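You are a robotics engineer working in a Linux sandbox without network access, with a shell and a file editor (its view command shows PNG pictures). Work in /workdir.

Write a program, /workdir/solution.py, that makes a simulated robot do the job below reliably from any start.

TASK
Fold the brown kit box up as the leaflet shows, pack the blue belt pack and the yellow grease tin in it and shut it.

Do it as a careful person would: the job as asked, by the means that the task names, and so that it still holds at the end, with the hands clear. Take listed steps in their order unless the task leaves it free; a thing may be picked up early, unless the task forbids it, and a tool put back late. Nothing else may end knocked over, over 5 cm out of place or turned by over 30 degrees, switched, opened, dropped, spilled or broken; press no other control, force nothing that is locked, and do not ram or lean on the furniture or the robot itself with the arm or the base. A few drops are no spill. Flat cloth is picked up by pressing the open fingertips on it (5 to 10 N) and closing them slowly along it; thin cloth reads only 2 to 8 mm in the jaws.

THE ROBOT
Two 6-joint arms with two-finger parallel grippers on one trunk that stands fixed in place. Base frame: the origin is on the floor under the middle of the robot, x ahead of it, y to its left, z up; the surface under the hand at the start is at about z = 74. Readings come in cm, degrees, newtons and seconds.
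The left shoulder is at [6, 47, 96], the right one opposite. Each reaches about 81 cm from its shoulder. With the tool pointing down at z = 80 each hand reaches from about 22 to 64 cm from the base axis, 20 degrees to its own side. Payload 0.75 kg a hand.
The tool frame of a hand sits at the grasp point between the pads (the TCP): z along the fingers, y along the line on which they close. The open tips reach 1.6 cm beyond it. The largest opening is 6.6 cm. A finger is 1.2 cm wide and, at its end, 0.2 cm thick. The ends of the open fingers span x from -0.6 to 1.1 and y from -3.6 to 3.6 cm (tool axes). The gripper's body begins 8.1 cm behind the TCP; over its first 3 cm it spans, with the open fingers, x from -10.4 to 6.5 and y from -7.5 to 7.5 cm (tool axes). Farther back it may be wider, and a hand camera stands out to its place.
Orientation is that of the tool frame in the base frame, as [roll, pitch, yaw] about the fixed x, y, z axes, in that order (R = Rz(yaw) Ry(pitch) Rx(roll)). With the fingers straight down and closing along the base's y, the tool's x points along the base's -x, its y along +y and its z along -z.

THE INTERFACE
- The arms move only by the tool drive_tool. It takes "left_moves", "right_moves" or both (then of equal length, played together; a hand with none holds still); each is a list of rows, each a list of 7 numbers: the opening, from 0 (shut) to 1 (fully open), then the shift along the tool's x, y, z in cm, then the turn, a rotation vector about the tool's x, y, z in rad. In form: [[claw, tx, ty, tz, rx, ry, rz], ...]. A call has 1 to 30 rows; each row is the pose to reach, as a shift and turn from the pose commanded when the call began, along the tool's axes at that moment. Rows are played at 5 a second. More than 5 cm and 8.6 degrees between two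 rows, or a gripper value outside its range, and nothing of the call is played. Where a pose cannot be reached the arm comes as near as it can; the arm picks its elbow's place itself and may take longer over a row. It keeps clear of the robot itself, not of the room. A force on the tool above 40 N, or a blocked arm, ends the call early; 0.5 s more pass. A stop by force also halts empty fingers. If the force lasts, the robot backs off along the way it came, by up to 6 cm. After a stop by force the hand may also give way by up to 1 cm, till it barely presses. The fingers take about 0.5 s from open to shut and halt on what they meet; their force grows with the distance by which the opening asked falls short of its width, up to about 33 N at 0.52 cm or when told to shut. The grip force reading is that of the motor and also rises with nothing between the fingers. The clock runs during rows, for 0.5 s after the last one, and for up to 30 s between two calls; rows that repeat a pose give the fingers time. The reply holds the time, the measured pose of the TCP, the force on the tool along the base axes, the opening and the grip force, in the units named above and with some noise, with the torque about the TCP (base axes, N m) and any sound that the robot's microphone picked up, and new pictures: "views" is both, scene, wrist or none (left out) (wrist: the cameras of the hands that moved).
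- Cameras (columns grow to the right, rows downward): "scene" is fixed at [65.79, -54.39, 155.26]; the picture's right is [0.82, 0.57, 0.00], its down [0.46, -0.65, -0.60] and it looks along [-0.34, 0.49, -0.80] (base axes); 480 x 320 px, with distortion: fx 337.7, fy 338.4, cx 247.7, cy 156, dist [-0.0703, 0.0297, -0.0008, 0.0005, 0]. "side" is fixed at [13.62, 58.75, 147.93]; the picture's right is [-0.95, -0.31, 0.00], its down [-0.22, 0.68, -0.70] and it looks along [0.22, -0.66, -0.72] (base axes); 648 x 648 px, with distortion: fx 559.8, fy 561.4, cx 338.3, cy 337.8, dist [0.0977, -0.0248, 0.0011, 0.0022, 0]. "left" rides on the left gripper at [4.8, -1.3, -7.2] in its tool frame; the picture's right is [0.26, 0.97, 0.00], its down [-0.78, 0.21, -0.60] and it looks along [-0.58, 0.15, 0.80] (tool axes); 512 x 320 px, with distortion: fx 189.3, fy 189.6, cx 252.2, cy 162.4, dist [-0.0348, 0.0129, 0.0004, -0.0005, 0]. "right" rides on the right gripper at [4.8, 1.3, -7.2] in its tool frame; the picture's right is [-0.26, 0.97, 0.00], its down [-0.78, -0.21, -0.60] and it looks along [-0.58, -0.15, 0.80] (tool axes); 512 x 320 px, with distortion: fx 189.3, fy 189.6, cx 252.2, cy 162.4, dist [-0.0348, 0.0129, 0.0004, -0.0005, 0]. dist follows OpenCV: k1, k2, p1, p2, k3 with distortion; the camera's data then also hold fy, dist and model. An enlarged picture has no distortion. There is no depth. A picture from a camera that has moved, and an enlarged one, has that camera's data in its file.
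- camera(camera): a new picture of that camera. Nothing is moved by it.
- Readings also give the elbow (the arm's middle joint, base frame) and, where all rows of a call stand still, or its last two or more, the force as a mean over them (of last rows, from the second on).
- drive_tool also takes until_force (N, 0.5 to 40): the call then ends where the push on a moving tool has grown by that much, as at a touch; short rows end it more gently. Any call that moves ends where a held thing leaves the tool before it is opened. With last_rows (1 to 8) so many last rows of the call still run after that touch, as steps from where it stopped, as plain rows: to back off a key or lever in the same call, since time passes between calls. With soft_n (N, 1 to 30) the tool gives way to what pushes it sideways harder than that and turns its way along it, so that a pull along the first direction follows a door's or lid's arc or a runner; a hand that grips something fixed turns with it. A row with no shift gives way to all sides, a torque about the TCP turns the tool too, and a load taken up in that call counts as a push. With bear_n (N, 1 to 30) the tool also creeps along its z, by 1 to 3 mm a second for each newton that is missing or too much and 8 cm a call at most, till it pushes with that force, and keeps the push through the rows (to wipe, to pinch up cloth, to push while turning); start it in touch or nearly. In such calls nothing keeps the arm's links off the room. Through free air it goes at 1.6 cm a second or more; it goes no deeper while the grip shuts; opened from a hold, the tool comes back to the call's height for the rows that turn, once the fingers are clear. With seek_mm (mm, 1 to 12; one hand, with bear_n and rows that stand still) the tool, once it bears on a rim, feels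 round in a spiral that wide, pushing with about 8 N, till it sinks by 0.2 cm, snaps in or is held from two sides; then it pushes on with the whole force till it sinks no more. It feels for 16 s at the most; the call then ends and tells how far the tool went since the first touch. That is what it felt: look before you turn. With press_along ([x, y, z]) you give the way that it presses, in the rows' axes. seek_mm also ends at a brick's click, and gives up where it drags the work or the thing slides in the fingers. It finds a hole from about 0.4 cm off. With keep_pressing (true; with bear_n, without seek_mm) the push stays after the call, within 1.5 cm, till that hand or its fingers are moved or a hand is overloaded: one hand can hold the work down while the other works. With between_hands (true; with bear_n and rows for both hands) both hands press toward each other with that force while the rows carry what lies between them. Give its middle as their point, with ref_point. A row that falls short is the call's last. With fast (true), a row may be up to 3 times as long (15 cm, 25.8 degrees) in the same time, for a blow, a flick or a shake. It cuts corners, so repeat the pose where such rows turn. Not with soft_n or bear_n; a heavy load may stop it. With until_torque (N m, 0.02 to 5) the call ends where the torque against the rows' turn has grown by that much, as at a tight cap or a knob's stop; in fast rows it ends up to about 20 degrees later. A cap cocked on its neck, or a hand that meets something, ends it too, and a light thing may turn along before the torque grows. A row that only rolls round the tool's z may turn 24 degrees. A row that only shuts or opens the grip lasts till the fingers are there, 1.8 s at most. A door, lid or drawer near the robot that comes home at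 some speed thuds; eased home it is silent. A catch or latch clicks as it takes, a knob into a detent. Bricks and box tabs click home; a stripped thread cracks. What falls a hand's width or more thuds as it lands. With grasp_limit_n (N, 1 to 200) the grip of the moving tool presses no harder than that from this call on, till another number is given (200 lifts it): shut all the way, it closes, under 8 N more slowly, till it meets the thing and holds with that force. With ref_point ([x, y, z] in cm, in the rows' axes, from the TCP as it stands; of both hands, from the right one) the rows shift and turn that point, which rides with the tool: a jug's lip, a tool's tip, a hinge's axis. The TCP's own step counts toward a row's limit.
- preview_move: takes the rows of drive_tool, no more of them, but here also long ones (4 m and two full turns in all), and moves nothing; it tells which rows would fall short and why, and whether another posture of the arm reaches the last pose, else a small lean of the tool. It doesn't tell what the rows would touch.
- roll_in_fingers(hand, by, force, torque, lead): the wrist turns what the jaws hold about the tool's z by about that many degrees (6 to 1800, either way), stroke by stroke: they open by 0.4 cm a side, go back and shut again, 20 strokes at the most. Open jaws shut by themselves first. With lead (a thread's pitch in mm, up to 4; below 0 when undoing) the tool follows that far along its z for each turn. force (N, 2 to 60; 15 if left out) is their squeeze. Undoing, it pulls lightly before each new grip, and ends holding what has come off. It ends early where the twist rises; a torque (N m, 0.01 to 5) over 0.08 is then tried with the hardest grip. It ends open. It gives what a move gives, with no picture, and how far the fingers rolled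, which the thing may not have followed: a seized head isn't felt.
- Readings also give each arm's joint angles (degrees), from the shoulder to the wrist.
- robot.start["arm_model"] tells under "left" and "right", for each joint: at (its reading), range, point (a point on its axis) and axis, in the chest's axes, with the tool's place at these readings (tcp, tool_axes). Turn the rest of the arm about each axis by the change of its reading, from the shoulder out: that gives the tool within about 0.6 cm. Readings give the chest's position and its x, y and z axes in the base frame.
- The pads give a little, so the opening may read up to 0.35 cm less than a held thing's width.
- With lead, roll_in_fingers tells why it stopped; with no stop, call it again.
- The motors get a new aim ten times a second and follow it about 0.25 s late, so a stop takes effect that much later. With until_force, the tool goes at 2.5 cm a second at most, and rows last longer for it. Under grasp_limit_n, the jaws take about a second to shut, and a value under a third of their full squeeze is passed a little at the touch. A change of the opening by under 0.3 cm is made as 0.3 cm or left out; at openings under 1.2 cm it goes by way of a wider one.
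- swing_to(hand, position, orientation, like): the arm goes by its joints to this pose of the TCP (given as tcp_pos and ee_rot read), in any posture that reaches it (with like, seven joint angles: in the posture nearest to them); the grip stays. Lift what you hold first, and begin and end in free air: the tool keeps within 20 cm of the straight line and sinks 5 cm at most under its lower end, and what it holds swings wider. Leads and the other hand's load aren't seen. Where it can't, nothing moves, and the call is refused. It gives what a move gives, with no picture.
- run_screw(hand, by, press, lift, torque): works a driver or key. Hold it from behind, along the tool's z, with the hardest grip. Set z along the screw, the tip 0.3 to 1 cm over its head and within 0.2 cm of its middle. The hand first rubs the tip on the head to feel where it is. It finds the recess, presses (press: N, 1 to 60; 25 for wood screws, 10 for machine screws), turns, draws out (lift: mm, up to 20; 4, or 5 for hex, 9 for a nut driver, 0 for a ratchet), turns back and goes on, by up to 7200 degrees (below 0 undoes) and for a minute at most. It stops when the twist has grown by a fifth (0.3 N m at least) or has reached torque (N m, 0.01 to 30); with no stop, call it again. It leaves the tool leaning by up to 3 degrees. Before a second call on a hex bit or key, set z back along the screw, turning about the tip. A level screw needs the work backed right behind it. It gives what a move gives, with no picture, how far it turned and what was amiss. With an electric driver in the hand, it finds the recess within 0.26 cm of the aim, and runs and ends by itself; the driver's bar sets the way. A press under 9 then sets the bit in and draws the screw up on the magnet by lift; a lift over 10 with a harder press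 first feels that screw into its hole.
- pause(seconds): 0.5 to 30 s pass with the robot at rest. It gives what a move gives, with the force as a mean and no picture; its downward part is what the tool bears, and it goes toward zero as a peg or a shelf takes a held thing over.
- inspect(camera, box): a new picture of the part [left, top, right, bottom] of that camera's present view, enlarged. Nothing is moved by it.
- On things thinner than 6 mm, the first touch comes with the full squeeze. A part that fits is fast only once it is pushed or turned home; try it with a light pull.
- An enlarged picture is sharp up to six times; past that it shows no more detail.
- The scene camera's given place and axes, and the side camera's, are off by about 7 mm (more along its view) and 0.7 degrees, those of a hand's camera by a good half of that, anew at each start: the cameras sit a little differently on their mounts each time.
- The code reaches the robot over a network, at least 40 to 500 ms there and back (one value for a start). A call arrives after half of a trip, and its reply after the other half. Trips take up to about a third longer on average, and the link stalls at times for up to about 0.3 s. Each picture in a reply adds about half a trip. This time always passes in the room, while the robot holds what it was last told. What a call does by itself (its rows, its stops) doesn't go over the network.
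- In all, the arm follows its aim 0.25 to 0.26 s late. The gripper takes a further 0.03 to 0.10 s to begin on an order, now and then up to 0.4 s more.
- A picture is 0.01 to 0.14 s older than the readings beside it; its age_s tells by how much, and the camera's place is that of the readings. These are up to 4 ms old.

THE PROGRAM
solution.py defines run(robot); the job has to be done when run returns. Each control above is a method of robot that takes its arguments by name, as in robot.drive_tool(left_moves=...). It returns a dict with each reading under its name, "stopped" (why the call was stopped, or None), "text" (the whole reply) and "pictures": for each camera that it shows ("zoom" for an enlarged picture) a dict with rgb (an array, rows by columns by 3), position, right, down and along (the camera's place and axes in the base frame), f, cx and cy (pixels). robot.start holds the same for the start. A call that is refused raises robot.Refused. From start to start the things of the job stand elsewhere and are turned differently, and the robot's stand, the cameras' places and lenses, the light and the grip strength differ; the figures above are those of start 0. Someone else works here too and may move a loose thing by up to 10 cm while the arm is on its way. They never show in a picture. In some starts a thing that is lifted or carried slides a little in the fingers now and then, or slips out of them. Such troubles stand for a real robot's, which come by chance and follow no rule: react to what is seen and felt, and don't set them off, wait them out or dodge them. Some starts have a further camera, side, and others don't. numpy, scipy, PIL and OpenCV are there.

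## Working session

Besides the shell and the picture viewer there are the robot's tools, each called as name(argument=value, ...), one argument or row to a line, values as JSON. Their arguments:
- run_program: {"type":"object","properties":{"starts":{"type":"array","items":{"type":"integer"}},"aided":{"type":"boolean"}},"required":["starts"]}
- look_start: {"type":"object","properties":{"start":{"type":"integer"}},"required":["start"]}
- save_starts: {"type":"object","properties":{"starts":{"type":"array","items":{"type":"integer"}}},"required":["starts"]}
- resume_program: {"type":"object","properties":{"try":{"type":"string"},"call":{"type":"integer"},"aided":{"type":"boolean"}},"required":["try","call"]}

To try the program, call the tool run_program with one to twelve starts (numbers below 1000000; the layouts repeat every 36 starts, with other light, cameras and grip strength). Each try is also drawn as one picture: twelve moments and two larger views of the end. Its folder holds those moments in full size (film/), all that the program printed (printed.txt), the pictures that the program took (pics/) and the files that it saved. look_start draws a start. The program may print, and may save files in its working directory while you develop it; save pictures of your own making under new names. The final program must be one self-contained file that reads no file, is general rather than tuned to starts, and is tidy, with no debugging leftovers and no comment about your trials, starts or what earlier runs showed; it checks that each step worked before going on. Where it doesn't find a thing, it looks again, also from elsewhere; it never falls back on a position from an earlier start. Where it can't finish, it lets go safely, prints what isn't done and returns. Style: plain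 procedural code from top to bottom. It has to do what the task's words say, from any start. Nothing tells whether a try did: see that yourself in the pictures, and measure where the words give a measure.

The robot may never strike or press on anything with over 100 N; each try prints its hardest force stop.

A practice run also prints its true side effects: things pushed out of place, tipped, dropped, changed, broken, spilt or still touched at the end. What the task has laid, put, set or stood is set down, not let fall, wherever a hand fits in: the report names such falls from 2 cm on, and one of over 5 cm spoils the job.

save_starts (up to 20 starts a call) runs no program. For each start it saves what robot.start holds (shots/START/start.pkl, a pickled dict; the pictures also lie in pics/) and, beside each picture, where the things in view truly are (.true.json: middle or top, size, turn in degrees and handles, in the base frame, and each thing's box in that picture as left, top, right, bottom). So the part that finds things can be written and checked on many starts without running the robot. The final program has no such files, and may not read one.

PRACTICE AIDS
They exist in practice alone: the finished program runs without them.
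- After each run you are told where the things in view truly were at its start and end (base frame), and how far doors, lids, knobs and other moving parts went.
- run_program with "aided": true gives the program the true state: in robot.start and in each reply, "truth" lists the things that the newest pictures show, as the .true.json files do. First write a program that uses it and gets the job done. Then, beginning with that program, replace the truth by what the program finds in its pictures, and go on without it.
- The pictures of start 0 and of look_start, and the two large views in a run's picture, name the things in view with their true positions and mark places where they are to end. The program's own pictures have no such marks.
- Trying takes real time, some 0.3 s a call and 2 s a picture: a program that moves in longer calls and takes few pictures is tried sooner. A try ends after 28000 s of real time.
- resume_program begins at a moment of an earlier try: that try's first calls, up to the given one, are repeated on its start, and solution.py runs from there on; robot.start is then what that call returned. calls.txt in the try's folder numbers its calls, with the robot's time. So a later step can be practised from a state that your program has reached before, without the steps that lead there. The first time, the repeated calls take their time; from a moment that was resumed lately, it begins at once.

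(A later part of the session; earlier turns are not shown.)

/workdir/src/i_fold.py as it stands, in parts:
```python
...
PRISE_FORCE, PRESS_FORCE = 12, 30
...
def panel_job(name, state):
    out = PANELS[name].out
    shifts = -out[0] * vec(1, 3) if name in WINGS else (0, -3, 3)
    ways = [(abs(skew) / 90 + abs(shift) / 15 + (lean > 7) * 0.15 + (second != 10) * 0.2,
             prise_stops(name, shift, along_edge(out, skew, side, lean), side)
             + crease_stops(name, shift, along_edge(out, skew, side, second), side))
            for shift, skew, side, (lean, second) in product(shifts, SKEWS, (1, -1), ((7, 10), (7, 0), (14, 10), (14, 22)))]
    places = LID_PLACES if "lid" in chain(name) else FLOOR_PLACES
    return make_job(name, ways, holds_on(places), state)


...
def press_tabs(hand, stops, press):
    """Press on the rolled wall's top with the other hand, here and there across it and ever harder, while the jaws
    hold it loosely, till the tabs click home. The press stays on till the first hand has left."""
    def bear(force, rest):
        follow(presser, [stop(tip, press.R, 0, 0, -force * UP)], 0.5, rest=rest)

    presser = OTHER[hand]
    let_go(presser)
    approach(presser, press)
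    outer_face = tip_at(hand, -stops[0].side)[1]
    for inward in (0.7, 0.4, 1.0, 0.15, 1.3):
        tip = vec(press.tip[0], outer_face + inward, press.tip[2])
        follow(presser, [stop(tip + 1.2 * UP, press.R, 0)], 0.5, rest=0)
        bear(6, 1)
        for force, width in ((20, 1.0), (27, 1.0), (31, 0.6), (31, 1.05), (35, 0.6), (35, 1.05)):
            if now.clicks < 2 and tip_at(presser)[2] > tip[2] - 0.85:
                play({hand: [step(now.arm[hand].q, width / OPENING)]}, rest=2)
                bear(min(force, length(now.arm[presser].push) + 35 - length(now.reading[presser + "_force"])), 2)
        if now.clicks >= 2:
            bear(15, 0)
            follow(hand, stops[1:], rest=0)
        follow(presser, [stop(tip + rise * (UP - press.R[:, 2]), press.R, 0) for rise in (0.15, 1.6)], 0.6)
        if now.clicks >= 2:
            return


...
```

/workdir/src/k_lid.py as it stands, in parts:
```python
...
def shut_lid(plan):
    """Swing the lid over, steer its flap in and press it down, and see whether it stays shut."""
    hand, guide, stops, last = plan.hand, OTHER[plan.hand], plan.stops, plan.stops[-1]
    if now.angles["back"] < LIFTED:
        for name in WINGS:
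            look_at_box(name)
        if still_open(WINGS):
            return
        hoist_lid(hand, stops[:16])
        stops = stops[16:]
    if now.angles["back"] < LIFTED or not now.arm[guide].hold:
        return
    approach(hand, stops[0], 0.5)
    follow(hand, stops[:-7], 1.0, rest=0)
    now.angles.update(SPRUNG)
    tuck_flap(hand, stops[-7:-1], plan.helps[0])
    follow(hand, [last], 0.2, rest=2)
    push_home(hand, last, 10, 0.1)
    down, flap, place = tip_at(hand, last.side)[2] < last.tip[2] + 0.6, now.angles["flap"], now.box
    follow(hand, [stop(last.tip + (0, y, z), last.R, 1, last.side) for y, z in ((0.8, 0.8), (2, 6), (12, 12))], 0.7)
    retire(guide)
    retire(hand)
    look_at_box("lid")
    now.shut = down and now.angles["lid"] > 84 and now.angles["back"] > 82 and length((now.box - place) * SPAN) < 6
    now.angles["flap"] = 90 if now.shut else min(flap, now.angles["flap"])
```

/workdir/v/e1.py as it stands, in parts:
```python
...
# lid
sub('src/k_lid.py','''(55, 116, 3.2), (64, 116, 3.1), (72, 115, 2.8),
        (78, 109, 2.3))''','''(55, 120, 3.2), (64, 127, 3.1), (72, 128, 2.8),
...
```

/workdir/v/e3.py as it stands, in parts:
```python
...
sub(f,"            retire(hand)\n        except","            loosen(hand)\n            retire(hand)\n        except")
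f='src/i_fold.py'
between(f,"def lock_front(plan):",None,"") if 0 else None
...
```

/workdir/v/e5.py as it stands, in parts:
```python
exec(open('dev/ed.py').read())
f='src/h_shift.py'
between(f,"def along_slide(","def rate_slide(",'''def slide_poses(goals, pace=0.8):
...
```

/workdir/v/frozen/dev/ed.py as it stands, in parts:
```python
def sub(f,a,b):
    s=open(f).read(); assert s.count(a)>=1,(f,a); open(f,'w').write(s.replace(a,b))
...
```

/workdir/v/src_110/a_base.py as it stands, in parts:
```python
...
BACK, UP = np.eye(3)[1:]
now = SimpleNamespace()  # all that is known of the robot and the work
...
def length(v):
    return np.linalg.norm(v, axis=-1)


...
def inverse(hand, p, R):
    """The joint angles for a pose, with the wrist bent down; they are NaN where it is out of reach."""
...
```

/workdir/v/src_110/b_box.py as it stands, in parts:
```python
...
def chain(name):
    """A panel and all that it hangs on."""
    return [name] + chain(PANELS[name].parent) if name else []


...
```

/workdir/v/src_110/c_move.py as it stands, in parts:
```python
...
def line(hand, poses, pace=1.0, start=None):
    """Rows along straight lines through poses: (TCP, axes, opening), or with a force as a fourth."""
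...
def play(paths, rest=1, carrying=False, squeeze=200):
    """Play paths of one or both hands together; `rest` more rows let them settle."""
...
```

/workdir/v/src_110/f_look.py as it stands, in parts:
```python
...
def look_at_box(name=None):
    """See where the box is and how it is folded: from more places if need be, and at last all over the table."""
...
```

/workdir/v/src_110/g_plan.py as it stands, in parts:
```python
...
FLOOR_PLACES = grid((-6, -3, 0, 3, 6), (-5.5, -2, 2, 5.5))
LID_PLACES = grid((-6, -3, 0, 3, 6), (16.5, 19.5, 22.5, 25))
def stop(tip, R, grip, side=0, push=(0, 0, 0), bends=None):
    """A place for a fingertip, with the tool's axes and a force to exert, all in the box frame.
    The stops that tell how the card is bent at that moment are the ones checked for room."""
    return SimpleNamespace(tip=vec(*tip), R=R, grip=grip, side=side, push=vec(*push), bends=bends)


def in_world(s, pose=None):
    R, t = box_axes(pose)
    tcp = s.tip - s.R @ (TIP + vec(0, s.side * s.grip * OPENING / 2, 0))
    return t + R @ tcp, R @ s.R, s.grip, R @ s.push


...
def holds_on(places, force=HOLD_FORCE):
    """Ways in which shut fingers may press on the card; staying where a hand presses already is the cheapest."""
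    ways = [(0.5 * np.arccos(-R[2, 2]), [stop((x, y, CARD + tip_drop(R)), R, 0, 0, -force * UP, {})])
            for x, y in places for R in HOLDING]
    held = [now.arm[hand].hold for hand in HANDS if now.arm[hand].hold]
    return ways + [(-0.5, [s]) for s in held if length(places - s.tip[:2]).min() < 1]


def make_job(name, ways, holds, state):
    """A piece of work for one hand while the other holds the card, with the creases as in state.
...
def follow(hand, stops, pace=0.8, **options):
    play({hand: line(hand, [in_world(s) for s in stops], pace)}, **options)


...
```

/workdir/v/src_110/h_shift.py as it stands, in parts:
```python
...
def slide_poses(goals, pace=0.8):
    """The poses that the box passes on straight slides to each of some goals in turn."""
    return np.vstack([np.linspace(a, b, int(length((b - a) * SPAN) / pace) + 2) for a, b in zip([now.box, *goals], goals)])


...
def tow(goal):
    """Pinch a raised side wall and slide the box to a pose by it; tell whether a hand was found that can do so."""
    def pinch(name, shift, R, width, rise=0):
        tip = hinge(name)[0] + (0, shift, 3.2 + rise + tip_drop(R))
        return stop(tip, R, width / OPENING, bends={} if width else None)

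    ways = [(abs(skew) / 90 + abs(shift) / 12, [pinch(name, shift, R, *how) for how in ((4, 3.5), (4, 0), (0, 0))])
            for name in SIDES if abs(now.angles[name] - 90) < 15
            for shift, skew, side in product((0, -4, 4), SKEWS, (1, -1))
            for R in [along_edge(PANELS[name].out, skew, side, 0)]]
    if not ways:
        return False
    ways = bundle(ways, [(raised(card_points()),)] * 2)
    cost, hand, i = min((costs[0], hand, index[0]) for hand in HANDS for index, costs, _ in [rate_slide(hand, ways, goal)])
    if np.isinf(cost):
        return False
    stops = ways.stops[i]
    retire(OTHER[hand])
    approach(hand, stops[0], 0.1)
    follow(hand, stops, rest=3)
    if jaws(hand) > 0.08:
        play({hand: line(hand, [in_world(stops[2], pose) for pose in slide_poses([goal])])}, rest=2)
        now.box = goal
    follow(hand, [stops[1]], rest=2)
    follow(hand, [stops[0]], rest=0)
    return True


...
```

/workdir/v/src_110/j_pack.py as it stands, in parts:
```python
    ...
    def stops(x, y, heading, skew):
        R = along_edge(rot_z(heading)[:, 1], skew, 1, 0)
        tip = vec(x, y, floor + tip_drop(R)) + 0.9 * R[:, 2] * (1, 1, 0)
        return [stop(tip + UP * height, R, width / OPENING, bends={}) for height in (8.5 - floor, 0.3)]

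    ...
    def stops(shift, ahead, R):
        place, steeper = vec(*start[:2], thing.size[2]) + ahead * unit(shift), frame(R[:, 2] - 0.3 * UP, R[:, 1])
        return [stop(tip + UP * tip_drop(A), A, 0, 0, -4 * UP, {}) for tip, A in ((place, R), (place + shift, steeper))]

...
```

View /workdir/v/a.png

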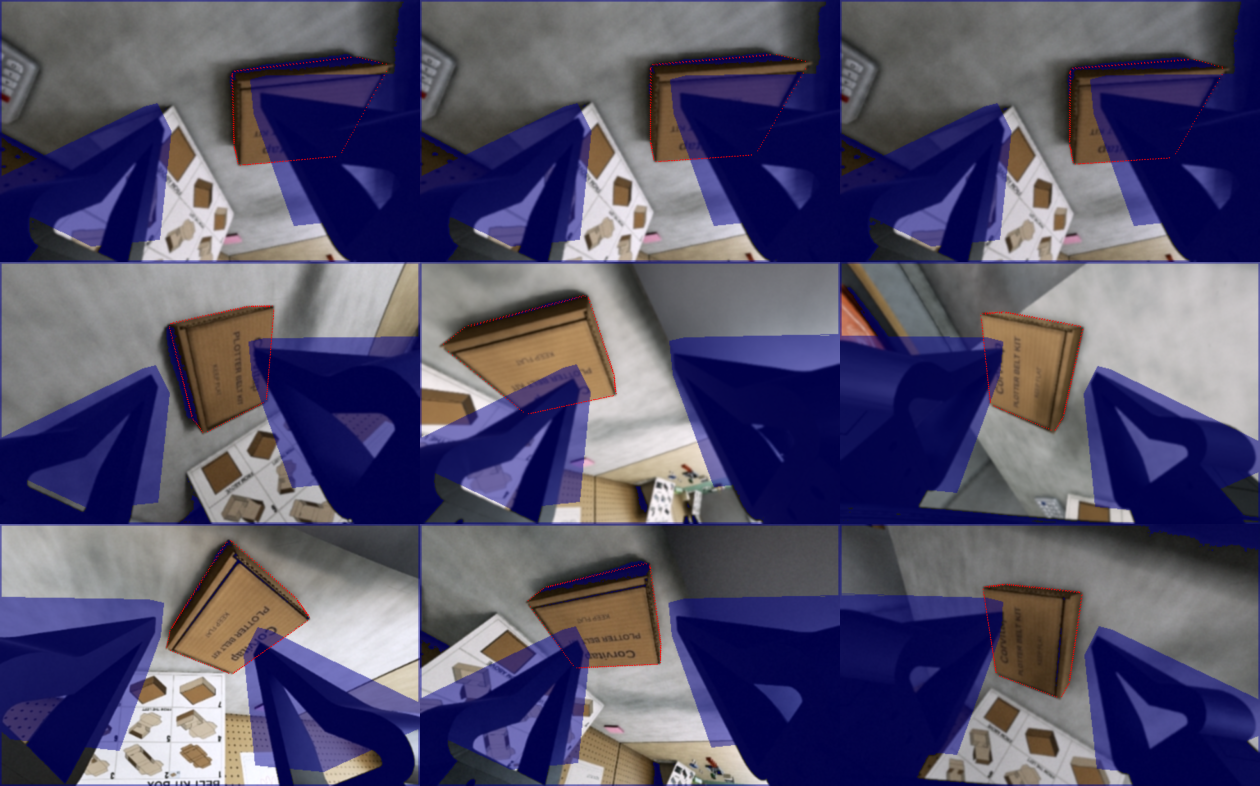

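```bash
cd /workdir && python3 - <<'P'
exec(open('dev/ed.py').read())
f='src/i_fold.py'
sub(f,"""    places = LID_PLACES if "lid" in chain(name) else FLOOR_PLACES
    return make_job(name, ways, holds_on(places), state)
""","""    job = make_job(name, ways, holds_on(LID_PLACES if "lid" in chain(name) else FLOOR_PLACES), state)
    job.helps[0][0].push += PRISE_FORCE * out  # the hand that holds will push back as well
    return job
""")
sub(f,"""        follow(presser, [stop(tip, press.R, 0, 0, -force * UP)], 0.5, rest=rest)
""","""        most = length(now.arm[presser].push) + 35 - length(now.reading[presser + "_force"])
        follow(presser, [stop(tip, press.R, 0, 0, -min(force, most) * UP)], 0.5, rest=rest)
""")
sub(f,"""                bear(min(force, length(now.arm[presser].push) + 35 - length(now.reading[presser + "_force"])), 2)
""","""                bear(force, 2)
""")
sub(f,"""            follow(hand, stops[1:], rest=0)
        follow(presser""","""            follow(hand, stops[1:], rest=0)
            bear(32, 2)
        follow(presser""")
f='src/h_shift.py'
sub(f,"""        play({hand: line(hand, [in_world(stops[2], pose) for pose in slide_poses([goal])])}, rest=2)
        now.box = goal
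""","""        poses = slide_poses([goal])
        places = [in_world(stops[2], pose) for pose in poses]
        try:
            play({hand: line(hand, places)}, rest=2)
        finally:  # the box has come as far as the hand has
            now.box = poses[np.argmin([length(inverse(hand, p, R) - now.arm[hand].q) for p, R, _, _ in places])]
""")
f='src/k_lid.py'
sub(f,"""    look_at_box("lid")
    now.shut""","""    look_at_box("lid")
    if now.angles["back"] > 82 and now.angles["lid"] <= 84:  # look again, from where a small gap would show
        now.angles["lid"] = 90
        look_at_box("lid")
    now.shut""")
P
cat src/j_pack.py; sed -n '290,360p' src/e_see.py
```

```text
# ---------------------------------------------------------------- carrying the loose things

GRIP_SKEWS = (0, 14, -14, 28, -28, 42, -42)
RELEASE = 5.9  # how far the jaws open to let a thing go


def pose_in_box(pose):
    return vec(*in_box(vec(*pose[:2], TABLE))[:2], pose[2] - now.box[2])


def grasps(thing, poses, floor, width, card):
    """Ways down to a thing that lies in one of some poses of the box frame, with the pose and the skew of each."""
    def stops(x, y, heading, skew):
        R = along_edge(rot_z(heading)[:, 1], skew, 1, 0)
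        tip = vec(x, y, floor + tip_drop(R)) + 0.9 * R[:, 2] * (1, 1, 0)
        return [stop(tip + UP * height, R, width / OPENING, bends={}) for height in (8.5 - floor, 0.3)]

    headings = np.radians(np.arange(0, 360, 180 if thing.size[0] > OPENING else 20))
    options = list(product(poses, headings, GRIP_SKEWS))
    ways = bundle([(abs(skew) / 80, stops(x, y, yaw + heading, skew)) for (x, y, yaw), heading, skew in options],
                  [(raised(card),)] * 2)
    ways.poses, _, ways.skews = zip(*options)
    return ways


def carry_job(thing, targets, floor):
    """Ways to take a thing, wherever the box may be by then, and ways to set it down in one of some poses."""
    card, others = card_points(), [other for other in now.things if other is not thing]
    picks = grasps(thing, [pose_in_box(thing.pose)], 0, OPENING, card[:0])
    picks.rated = {hand: rate(hand, picks, now.box, others) for hand in HANDS}
    puts = grasps(thing, targets, floor, RELEASE, card)
    return SimpleNamespace(name=thing.name, thing=thing, picks=picks, puts=puts, helps=[], card=card[::3], tree=raised(card))


def match_grasps(job, pose):
    """To stay level, a thing has to be taken and set down with the same skew: pair each way of setting it down
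    with the best such way of taking it, with the box at a pose."""
    R, t = box_axes(pose)
    job.work = SimpleNamespace(**{**vars(job.puts), "costs": {}, "picks": {}})
    for hand, (index, costs, swept) in job.picks.rated.items():
        costs = 0.5 * costs + tightness(card_gap((swept - t) @ R, job.tree).min(1, initial=9) - 0.5, 2)
        cheapest = {job.picks.skews[index[k]]: (costs[k], job.picks.stops[index[k]]) for k in np.argsort(-costs)}
        extra, job.work.picks[hand] = zip(*(cheapest.get(skew, (np.inf, None)) for skew in job.puts.skews))
        job.work.costs[hand] = job.puts.costs[hand] + extra


def take_aim(hand, thing, pick):
    """Look at a thing from over it with the hand that is to take it. Give the way down to where it is seen,
    or None if it is too far from where it was."""
    approach(hand, pick[0], 0)
    before = pose_in_box(thing.pose)
    look_at_thing(thing, hand)
    *shift, twist = pose_in_box(thing.pose) - before
    twist = ((twist + np.pi / 2) % np.pi - np.pi / 2) * (thing.size[0] > OPENING)
    if length(shift) > 2 or abs(twist) > 0.2:
        return None
    return [stop(s.tip + (*shift, 0), rot_z(twist) @ s.R, s.grip) for s in pick]


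def carry(plan):
    """Take a thing and set it down; tell whether it stayed in the fingers till then."""
    def holding():
        return abs(jaws(hand) - (thing.size[1] - 0.2)) < 0.6

    def gripping(s, push=0):
        return stop(s.tip, s.R, 0, 0, -push * UP)

    hand, thing, put = plan.hand, plan.job.thing, plan.stops
    let_go(hand)
    retire(OTHER[hand])
    pick = take_aim(hand, thing, plan.job.work.picks[hand][plan.index])
    if not pick:
        return False
    approach(hand, pick[0], 0)
    follow(hand, pick, rest=2)
    if tip_at(hand)[2] - pick[1].tip[2] < 0.9:
        follow(hand, [gripping(pick[1])], rest=4)
    held = holding()
    if held:
        things, now.things = now.things, [other for other in now.things if other is not thing]
        now.arm[hand].load = thing.size[0] / 2 + 1
        try:
            follow(hand, [gripping(pick[0])], 1.2, carrying=True)
            play({hand: route(hand, inverse(hand, *in_world(gripping(put[0]))[:2]), 0)}, carrying=True)
            follow(hand, [gripping(put[1], 2)], rest=2, carrying=True)
            held = holding()
        except Trouble:
            held = False
        now.things, now.arm[hand].load = things, 0
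    p, R = forward(hand, now.arm[hand].q)
    height = put[0].tip[2] - tip_at(hand)[2]
    play({hand: line(hand, [(p, R, RELEASE / OPENING)])}, rest=3)
    play({hand: line(hand, [(p + UP * max(height, 0), R, RELEASE / OPENING)])}, rest=0)
    if held:
        x, y, yaw = plan.job.work.poses[plan.index]
        thing.pose = vec(*world(x, y, 0)[:2], yaw + now.box[2])
    return held


def free_places(thing, keep_clear):
    """Poses in the box frame, out of the way, where a thing can lie on the table away from some points."""
    spots = grid(range(24, 58, 2), range(-44, 1, 2), (TABLE,))
    free = cKDTree(keep_clear[:, :2]).query(spots[:, :2])[0] > thing.size[0] / 2 + 3
    free &= (table_gap(spots) > 8) & (leaflet_gap(spots) > 9)
    for other in now.things:
        free &= thing_gap(other, spots) > (9 if other is not thing else 1)
    spots = sorted(spots[free], key=lambda spot: -length(spot[:2] - (32, 0)))
    return [pose_in_box(vec(x, y, yaw)) for x, y, _ in spots[:24:3] for yaw in np.radians((0, 45, 90, 135))]


def set_aside(thing, keep_clear):
    """Put a thing on a free place of the table; tell whether that worked."""
    for _ in range(4):
        places = free_places(thing, keep_clear)
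        plan = places and choose(carry_job(thing, places, 0), now.box, now.things)
        if not (plan and plan.hand):
            return False
        if carry(plan):
            return True
    return False


def top_of(thing, pose):
    """Points over a thing's top, as it lies in the box in some pose."""
    spots = grid(*(np.linspace(-side / 2, side / 2, int(side) + 2) for side in thing.size[:2]), (CARD + thing.size[2],))
    if thing.size[0] < OPENING:
        spots = spots[length(spots[:, :2]) < thing.size[0] / 2 + 0.15]
    return spots @ rot_z(pose[2]).T + (*pose[:2], 0)


def draw_free(thing):
    """Press on a thing that can't be grasped where it lies, and draw it along the table to where it can."""
    def cost_after(shift):
        R, t = box_axes()
        tops = np.array([top_of(thing, start + share * shift) for share in np.linspace(0, 1, 8)])
        gaps = [cKDTree(card[:, :2]).query(tops[..., :2])[0], leaflet_gap(tops @ R.T + t), table_gap(tops @ R.T + t)]
        gaps = np.min(gaps + [thing_gap(other, tops @ R.T + t) for other in others], (0, 2))
        picks = grasps(thing, [start + shift], 0, OPENING, card)
        costs = np.concatenate([rate(hand, picks, now.box, others)[1] for hand in HANDS])
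        return costs.min(initial=np.inf) + 4 / (1 + gaps[-1]) if gaps.min() > min(gaps[0] - 0.3, 1.5) else np.inf

    def stops(shift, ahead, R):
        place, steeper = vec(*start[:2], thing.size[2]) + ahead * unit(shift), frame(R[:, 2] - 0.3 * UP, R[:, 1])
        return [stop(tip + UP * tip_drop(A), A, 0, 0, -4 * UP, {}) for tip, A in ((place, R), (place + shift, steeper))]

    start, card, others = pose_in_box(thing.pose), card_points(), [other for other in now.things if other is not thing]
    shifts = [far * rot_z(heading)[0] for far in (6, 10, 14) for heading in np.radians(np.arange(0, 360, 30))]
    easiest = sorted(zip(map(cost_after, shifts), shifts), key=lambda option: option[0])[:10]
    ways = [(cost + ahead, stops(shift, ahead, R))
            for (cost, shift), ahead, R in product(easiest, (0, 0.8), attitudes((0, 25, 42, 52), 8))]
    job = SimpleNamespace(name="draw", work=bundle(ways, [(raised(card),)] * 2), helps=[], card=card)
    plan = choose(job, now.box, others)
    if plan.hand:
        let_go(plan.hand)
        retire(OTHER[plan.hand])
        if touch_down(plan.hand, plan.stops[0]):
            follow(plan.hand, plan.stops, rest=2)
            thing.pose = vec(*world(*plan.stops[1].tip)[:2], thing.pose[2])
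        let_go(plan.hand)
        look_at_thing(thing, plan.hand)
        look_at_box()


def pack_job(name, state):
    """A thing goes into the left or the right half of the box, as far as can be from what is there already."""
    def gap(pose):
        return min([cdist(top_of(thing, pose), top).min() for top in now.packed] + [1.5])

    thing = next(thing for thing in now.things if thing.name == name)
    poses = [vec(x, 0.4, np.pi / 2) for x in (3.6, -3.6) + (5, -5) * len(now.packed)]
    return carry_job(thing, [pose for pose in poses if gap(pose) == max(map(gap, poses))], CARD)


def pack(plan):
    """Carry a thing into the box; it is packed if it is then seen there, clear of where the wings and the flap go."""
    thing = plan.job.thing
    carry(plan)
    look_at_thing(thing, plan.hand)
    look_at_box()
    top = top_of(thing, pose_in_box(thing.pose))
    if np.abs(top[:, 0]).max() < 8.6 and np.abs(top[:, 1] - 0.7).max() < 7:
        now.packed.append(top)
        now.things = [other for other in now.things if other is not thing]
    def scores(poses):
        points = np.c_[poses[:, :2], np.full(len(poses), TABLE)][:, None] + spots @ np.swapaxes(slope(poses[:, 2]), 1, 2)
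        told = np.array([cardness(shot, pixels_of(shot, points)) for shot in shots])
        return (told.sum(0) / (np.abs(told).sum(0) + 0.5)) @ signs / len(spots)

    poses = grid(np.arange(36, 80, 2.0), np.arange(-30, 54, 2.0), np.radians(np.arange(-126, -20, 7)))
    for size in (1, 0.4, 0):
        merit = scores(poses)
        best = poses[np.argsort(-merit)[:8]]
        poses = (best[:, None] + size * grid(*[np.linspace(-1.4, 1.4, 5)] * 2, np.radians(np.linspace(-4, 4, 5))))
        poses = poses.reshape(-1, 3)
    x, y, yaw = best.mean(0)
    return SimpleNamespace(foot=vec(x, y, TABLE), axes=slope(yaw), doubt=doubt)


def spot_thing(shot, name):
    """The pose of the belt pack or the grease tin where a picture shows all of it, else None."""
    red, green, blue = np.moveaxis(shot.rgb, -1, 0)
    tinted = (blue > 1.45 * red) & (blue > 1.2 * green) if name == "belt pack" else (green > 2.2 * blue) & (red > green)
    mask = cv2.morphologyEx((tinted * shot.clear).astype(np.uint8), cv2.MORPH_CLOSE, np.ones((3, 3)))
    (eye, axes), cam, size = viewpoint(shot), shot.cam, SIZES[name]
    lens = vec(cam["f"], 0, cam["cx"], 0, cam["fy"], cam["cy"], 0, 0, 1).reshape(3, 3)
    fingers = 1 - past_fingers(shot.hand, OPENING)
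    for contour in sorted(cv2.findContours(mask, cv2.RETR_EXTERNAL, cv2.CHAIN_APPROX_NONE)[0], key=len)[:-6:-1]:
        hull = cv2.convexHull(contour)[:, 0]
        rays = np.c_[cv2.undistortPoints(hull[:, None].astype(float), lens, vec(*cam["dist"]))[:, 0], np.ones(len(hull))]
        rays = rays @ axes.T
        if len(contour) < 30 or rays[:, 2].max() > -0.3 or sample(cv2.dilate(fingers, np.ones((5, 5))), hull, 0).any():
            continue
        points = eye + rays * (TABLE + size[2] / 2 - eye[2]) / rays[:, 2:]
        centre, sides, angle = cv2.minAreaRect(points[:, :2].astype(np.float32))
        excess = np.sort(sides)[::-1] - size[:2]
        if excess.min() > -0.9 and excess.max() < 2.2 and in_sight(eye, points, shot.beside).all():
            return SimpleNamespace(name=name, size=size, pose=vec(*centre, np.radians(angle + 90 * (sides[0] < sides[1]))),
                                   slant=length(eye[:2] - centre) / (eye[2] - TABLE))
    return None


def find_steps(shots, heading, inward, across):
    """Straight steps in brightness that all pictures put in the same place of the table's plane, among some
    distances along a heading: how strong the strongest is, and the distances of the strong ones."""
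    points = (grid(inward, across, (TABLE,)) @ rot_z(heading).T).reshape(len(inward), -1, 3)
    total, count = 0, 0
    for shot in shots:
        pixels = pixels_of(shot, points)
        grey = (cardness(shot, pixels) < -0.5) & in_sight(viewpoint(shot)[0], points - (2.5, 0, 0), shot.beside)
        light = np.log(sample(shot.rgb[..., 1], pixels) + 1)
        both = grey[:-4] & grey[4:]
        total, count = total + both * np.clip(light[4:] - light[:-4], -0.2, 0.2), count + both
    strength = np.abs(total / (count + 1)).sum(1) / ((count > 0).sum(1) + 8)
    return strength.max(), inward[2:-2][strength >= 0.65 * strength.max()]


def find_table(shots):
    """The table's near edge, which may lie behind the robot's shadow, and its right one."""
    def edges(heading):
        ahead, left = (lying @ rot_z(heading))[:, :2].T
        near = find_steps(shots, heading, ahead.min() + np.arange(-24, 7, 0.3), left.mean() + np.arange(-45, 25, 2))
        right = find_steps(shots, heading + np.pi / 2, left.min() + np.arange(-36, -3, 0.3), np.arange(-25, 7) - ahead.mean())
        return near[0] + right[0], heading, near[1].min() + 0.5, right[1].max()

    R, t = box_axes()
    lying = np.vstack([card_points() @ R.T + t] + [vec(*thing.pose[:2], TABLE) for thing in now.things])
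    facing = np.arctan2(*now.leaflet.axes[1::-1, 1])
    _, heading, *corner = max(map(edges, facing + np.radians(np.arange(-18, 19, 1.5))))
    return SimpleNamespace(inward=rot_z(heading)[:, :2], corner=vec(*corner))
```

```bash
cd /workdir && grep -c "CARRY" runs/*/log.txt | grep -v ":0" | wc -l; grep -h "CARRY" runs/*/log.txt | wc -l; grep "CARRY.*False" runs/*/log.txt | cut -c6-170; grep -l "left the tool" runs/*/texts.txt | wc -l; grep -o "heard: [a-z ,]*" -h runs/*/texts.txt | sort | uniq -c
```

```text
24
60
083_start36/log.txt:  611 CARRY grease tin r 0.3 False [ 24.39 -13.    28.86] [([46.9, -39.1, 75.0], -1.0, 0), ([24.4, -7.3, 75.0], -63.0, 0)]
092_start41/log.txt:  974 CARRY belt pack r 1.2 False [ 29.93 -29.45 138.53] [([28.9, -29.2, 76.4], 137.0, 90), ([43.1, -32.1, 75.0], 33.0, 0)]
093_start54/log.txt: 1116 CARRY grease tin l 2.2 False [66.85  4.98 33.01] [([45.2, -9.3, 75.3], -96.0, 0), ([66.3, 4.0, 75.0], -151.0, 0)]
093_start83/log.txt:  209 CARRY belt pack r 1.2 False [51.93 -1.47 91.54] [([46.6, -8.9, 75.0], -93.0, 0), ([54.1, 21.7, 75.0], -114.0, 0)]
093_start83/log.txt:  233 CARRY belt pack r 1.1 False [46.89 -9.3  86.21] [([46.6, -8.9, 75.0], -93.0, 0), ([54.1, 21.7, 75.0], -114.0, 0)]
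115_start113/log.txt: 1106 CARRY grease tin r 0.0 False [ 43.68 -32.2  138.43] [([35.3, -12.9, 75.3], -96.0, 0), ([48.1, -30.2, 75.0], 36.0, 0)]
17
     34 heard: click, click 
      1 heard: thud 
```

```bash
cd /workdir && grep -l "thud" runs/*/texts.txt; sed -n '/PLAN.*flap/,$p' runs/092_start41/log.txt | tail -14 | cut -c1-190; grep "^9[4-7][0-9]" runs/092_start41/texts.txt | sed 's/LS=.*W=/W=/' | cut -c1-200 | sed 's/(\[[^]]*\], /(/g'
```

```text
runs/078_start39/texts.txt
  834 PRINT Trying again, since a hand was stopped in row 30 (left hand): the force on the tool passed its limit at 42 N (the readings are from after the stop); the commanded pose is now the
  847   read_box failed 45 left w- share 0.83 174 [20.    4.56]
  860   read_box failed 46 left w- share 0.86 179 [72.    3.39]
  876 SLIDE to (39.3,-14.4,350.9)
  904   tow (39,-14,351) e(0.1,-0.1,-0.1)
  908 PLAN w- l 2.6 (-14.1,21) (0.1,-0) 1 hold (3,16.5) (0,0.7)
  941 DONE w- LW=90/86 (39,-14,351) e(-0.0,-0.2,0.1)
  951   seen belt pack [ 29.93 -29.45 138.53] [  -6.93  -16.23 -212.57]
  974 CARRY belt pack r 1.2 False [ 29.93 -29.45 138.53] [([28.9, -29.2, 76.4], 137.0, 90), ([43.1, -32.1, 75.0], 33.0, 0)]
 1068 PRINT Trying again, since the belt pack can't be found
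 1161 PRINT Trying again, since the belt pack can't be found
 1254 PRINT Trying again, since the belt pack can't be found
 1348 PRINT Trying again, since the belt pack can't be found
 1348 END LS=90 RS=90 LF=90 RF=90 LB=91 RB=90 FW=90 WT=89 IW=90 LW=90 RW=90 FL=68 [([28.9, -29.2, 76.4], 137.0, 90), ([43.1, -32.1, 75.0], 33.0, 0)]
941.0 drive_tool {'left': 12, 'right': 0} stops so far: 1, the hardest at 42 N W=6.6/0.0 ([-4.0, 8.5, -0.6]) ([-1
948.6 drive_tool {'left': 30, 'right': 0} stops so far: 1, the hardest at 42 N W=6.6/0.0 ([-2.2, 9.7, -3.0]) ([-
951.4 drive_tool {'left': 10, 'right': 0} stops so far: 1, the hardest at 42 N W=6.6/0.0 ([-2.9, 13.4, -1.1]) ([
954.0 drive_tool {'left': 0, 'right': 7} stops so far: 1, the hardest at 42 N W=6.6/0.0 ([-2.3, 11.7, 0.0]) ([4.
958.9 drive_tool {'left': 21, 'right': 0} stops so far: 1, the hardest at 42 N W=6.6/0.0 ([4.0, -1.5, 0.7]) ([4.9
962.5 drive_tool {'left': 0, 'right': 14} stops so far: 1, the hardest at 42 N W=6.6/6.6 ([3.7, -2.0, 1.7]) ([0.5,
966.1 drive_tool {'left': 0, 'right': 14} stops so far: 1, the hardest at 42 N W=6.6/6.6 ([2.8, -2.2, 0.2]) ([0.9
969.3 drive_tool {'left': 0, 'right': 8} stops so far: 1, the hardest at 42 N W=6.6/1.9 ([3.4, -1.2, -0.3]) ([-0.
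971.3 drive_tool {'left': 0, 'right': 6} stops so far: 1, the hardest at 42 N W=6.6/5.9 ([1.7, -0.8, 0.3]) ([0.7,
973.8 drive_tool {'left': 0, 'right': 9} stops so far: 1, the hardest at 42 N W=6.6/5.9 ([1.2, -1.4, 0.2]) ([-0.2,
977.4 drive_tool {'left': 0, 'right': 10} stops so far: 1, the hardest at 42 N W=6.6/6.6 ([2.4, -0.9, 0.6]) ([-0
```

```bash
cd /workdir && mkdir -p v/src_116 && cp src/*.py v/src_116/ && wc -l src/*.py && cat mk.sh && cat dev/x2.py
```

```text
   138 src/a_base.py
    93 src/b_box.py
   129 src/c_move.py
   186 src/d_room.py
   355 src/e_see.py
   249 src/f_look.py
   170 src/g_plan.py
   170 src/h_shift.py
   308 src/i_fold.py
   184 src/j_pack.py
   140 src/k_lid.py
   122 src/l_run.py
  2244 total
#!/bin/bash
cd /workdir; cat src/[a-y]_*.py dev/devlib.py "$@" > solution.py; python3 -m py_compile solution.py

import traceback
sh=lambda n:n if isinstance(n,str) or n is None else n[0][0]+''.join('+-'[k<0] for k in n[1:])
def things_true(): upd(); return [(TR[n]['centre'],TR[n]['yaw'],TR[n].get('tilt')) for n in ('blue belt pack','yellow grease tin') if n in TR]
def both():
    upd(); o=[]
    for n,k in SH.items():
        t,m=TR.get(n,{}).get('now',0),now.angles[KEY[n]]
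        if (abs(t-LASTA.get(k,(0,0))[0])>2.5 or abs(m-LASTA.get(k,(0,0))[1])>4): o.append('%s=%.0f/%.0f'%(k,t,m)); LASTA[k]=(t,m)
    return ' '.join(o)
LASTA={}
def boxerr():
    b=tbox()
    if not b: return ''
    e=deg(now.box)-vec(*b[0],b[1]); e[2]=(e[2]+180)%360-180
    return '(%.0f,%.0f,%.0f) e(%.1f,%.1f,%.1f)'%(*deg(now.box),*e)
STRICT=[False]; FAILS=[]
class Enough(Exception): pass
def _act(r,plan):
    n=plan.job.name; ok=n not in still_open(['front'] if n=='top' else [n])
    log('DONE' if ok else 'FAILED',sh(n),both(),boxerr())
    if not ok:
        snap(); FAILS.append(n)
        if STRICT[0] or len(FAILS)>4: raise Enough()
for _n in ('raise_panel','turn_ear','lift_front','lock_front','shut_lid','pack'): hook(_n,after=_act)
WORK={k:(a,globals()[b.__name__],c) for k,(a,b,c) in WORK.items()}
def _hold(plan):
    s=plan.stops[0]; log('PLAN',sh(plan.job.name),plan.hand[0],'%.1f'%plan.cost,v1(s.tip[:2]),v1(s.R[:2,2]),s.side,'hold',v1(plan.helps[0][0].tip[:2]),v1(plan.helps[0][0].R[:2,2]))
hook('take_hold',before=_hold,after=lambda r,p: r or log('HOLD FAILED'))
v1=lambda v:'('+','.join(('%.1f'%x).replace('.0','').replace('-0,','0,') for x in v)+')'
LF=[None,None]
hook('fit_outline',after=lambda r,*a: LF.__setitem__(0,r))
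hook('guess_shape',after=lambda r,sht,n,e: LF.__setitem__(1,[*r[0].values(),r[1]]))
def _rb(r,shot,names,m):
    if not r: log('  read_box failed',shot.n,shot.hand,sh(names),'share %.2f'%LF[0].share,LF[0].count,names and np.array(LF[1]))
hook('read_box',after=_rb)
hook('slide_box',before=lambda g: log('SLIDE to',v1(deg(g))))
hook('drag',after=lambda r,g: r and log('  drag',boxerr())); hook('tow',after=lambda r,g: r and log('  tow',boxerr()))
hook('prise_once',after=lambda r,*a: log('  prise %.0f'%r))
hook('hoist_lid',after=lambda r,*a: log('  lift',angs(),'|',mine()))
hook('carry',after=lambda r,p: log('CARRY',p.job.name,p.hand[0],'%.1f'%p.cost,r,deg(p.job.thing.pose),things_true()))
hook('look_at_thing',after=lambda r,t,h: log('  seen',h[0],things_true()[t.name[0]=='g'] if len(things_true())>1 else '',t.name,deg(t.pose),deg(pose_in_box(t.pose))))
hook('survey',after=lambda r: log('leaflet',now.leaflet.foot,'edge',now.table.inward[:,0],now.table.corner,[deg(t.pose) for t in now.things]))
_print=print
def print(*a,**k):
    if 'file' in k: return _print(*a,**k)
    _print(*a); log('PRINT',*a)
    if a[0].startswith('Trying'):
        FAILS.append(0)
        if STRICT[0] or len(FAILS)>4: raise Enough()
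_run=run
def run(robot):
    try: _run(robot)
    except Enough: pass
    except Exception: log(traceback.format_exc()); raise
    finally: log('END',angs(),things_true()); dump()
import copy,base64
def _ck(*a):
    st={k:v for k,v in vars(now).items() if k not in ('robot','reading','failed')}
    pickle.dump(st,open('ck_%d_%.0f.pkl'%(CALLS[0],now.reading['time']),'wb'))
CALLS=[0]
hook('look_at_box',after=_ck); hook('survey',after=_ck); hook('look_at_thing',after=_ck)
def snap(tag=''):
    for c in ('scene','side'):
        cam=now.robot.start['pictures'].get(c) if 'pictures' in now.robot.start else None
        cam=cam or SNAPCAM.get(c)
        if not cam: continue
        eye,axes=given_pose(cam); u=project(cam,(world(0,SNAPY[0],5)-eye)@axes); r=cam['f']*19/length(world(0,0,0)-eye)
        H,W=(320,480) if c=='scene' else (648,648)
        b=[int(max(0,u[0]-r)),int(max(0,u[1]-r)),int(min(W,u[0]+r)),int(min(H,u[1]+r))]
        cv2.imwrite('snap_%04.0f%s_%s.png'%(now.reading['time'],tag,c),now.robot.inspect(camera=c,box=b)['pictures']['zoom']['rgb'][...,::-1])
SNAPCAM={}; SNAPY=[4]
_play=play
def play(*a,**k):
    try: return _play(*a,**k)
    except Trouble: snap(); raise
VERBOSE=set(); INOP=[None]
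_follow=follow
def some(keys): return ' '.join(w for w in angs().split() if w.split('=')[0] in keys.split())
def heard(): return re.findall('heard:.*',now.reading['text'])
def follow(hand,stops,pace=0.8,**o):
    if INOP[0] is None: return _follow(hand,stops,pace,**o)
    for i,s in enumerate(stops):
        _follow(hand,[s],pace,**{**o,'rest':o.get('rest',1) if i==len(stops)-1 else 0})
        log('    ',hand[0],s.tip,'off',tip_at(hand,s.side)-s.tip,'w %.1f'%jaws(hand),some(INOP[0]),*heard())
def verbose(fn,keys,cond=lambda p:True):
    def b(p,*a):
        if cond(p): upd(now.robot.camera(camera='scene')); INOP[0]=keys
    hook(fn,before=b,after=lambda *a: INOP.__setitem__(0,None))
    global WORK; WORK={k:(a,globals()[b.__name__],c) for k,(a,b,c) in WORK.items()}
def restore(robot,blob,n):
    CALLS[0]=n
    for c in ('scene','side'):
        try: SNAPCAM[c]=robot.camera(camera=c)['pictures'][c]; CALLS[0]+=1
        except robot.Refused: pass
    vars(now).update(pickle.loads(base64.b64decode(blob))); now.robot=Spy(robot); now.reading=robot.start; now.failed=[]; now.shut=False
    if not hasattr(now,'table'): now.table=SimpleNamespace(inward=now.edge.axes[:,:2],corner=vec(now.edge.distance,-50 if now.edge.axes[0,0]>.9 else -68))
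    for a in now.arm.values(): a.load=0
    now.packed=[p if np.ndim(p) else grid((2*p,5*p),(-4,0,4),(2.3,)) for p in now.packed]
class Spy:
    def __init__(s,r): s.r=r; s.Refused=r.Refused; s.start=r.start
    def __getattr__(s,n):
        def f(*a,**k):
            r=getattr(s.r,n)(*a,**k); CALLS[0]+=1
            if n not in('camera','inspect'):
                with open('texts.txt','a') as o: _print('%.1f'%r['time'],n,{h:len(k.get(h+'_moves',[])) for h in HANDS},' | '.join(l for l in r['text'].split('\n') if not re.match(r'(time|left_|right_|chest|truth|left joints|right joints)',l)),(upd(r),angs0())[1],'W=%.1f/%.1f'%tuple(r[h+'_gripper_width'] for h in HANDS),*[(r[h+'_joint angles'],r[h+'_force']) for h in HANDS],file=o)
            return r
        return f
_run2=run
def run(robot): _run2(Spy(robot))

def angs0(): return ' '.join(f"{s}={TR[n]['now']:.0f}" for n,s in SH.items() if n in TR and abs(TR[n]['now'])>0.9)
```

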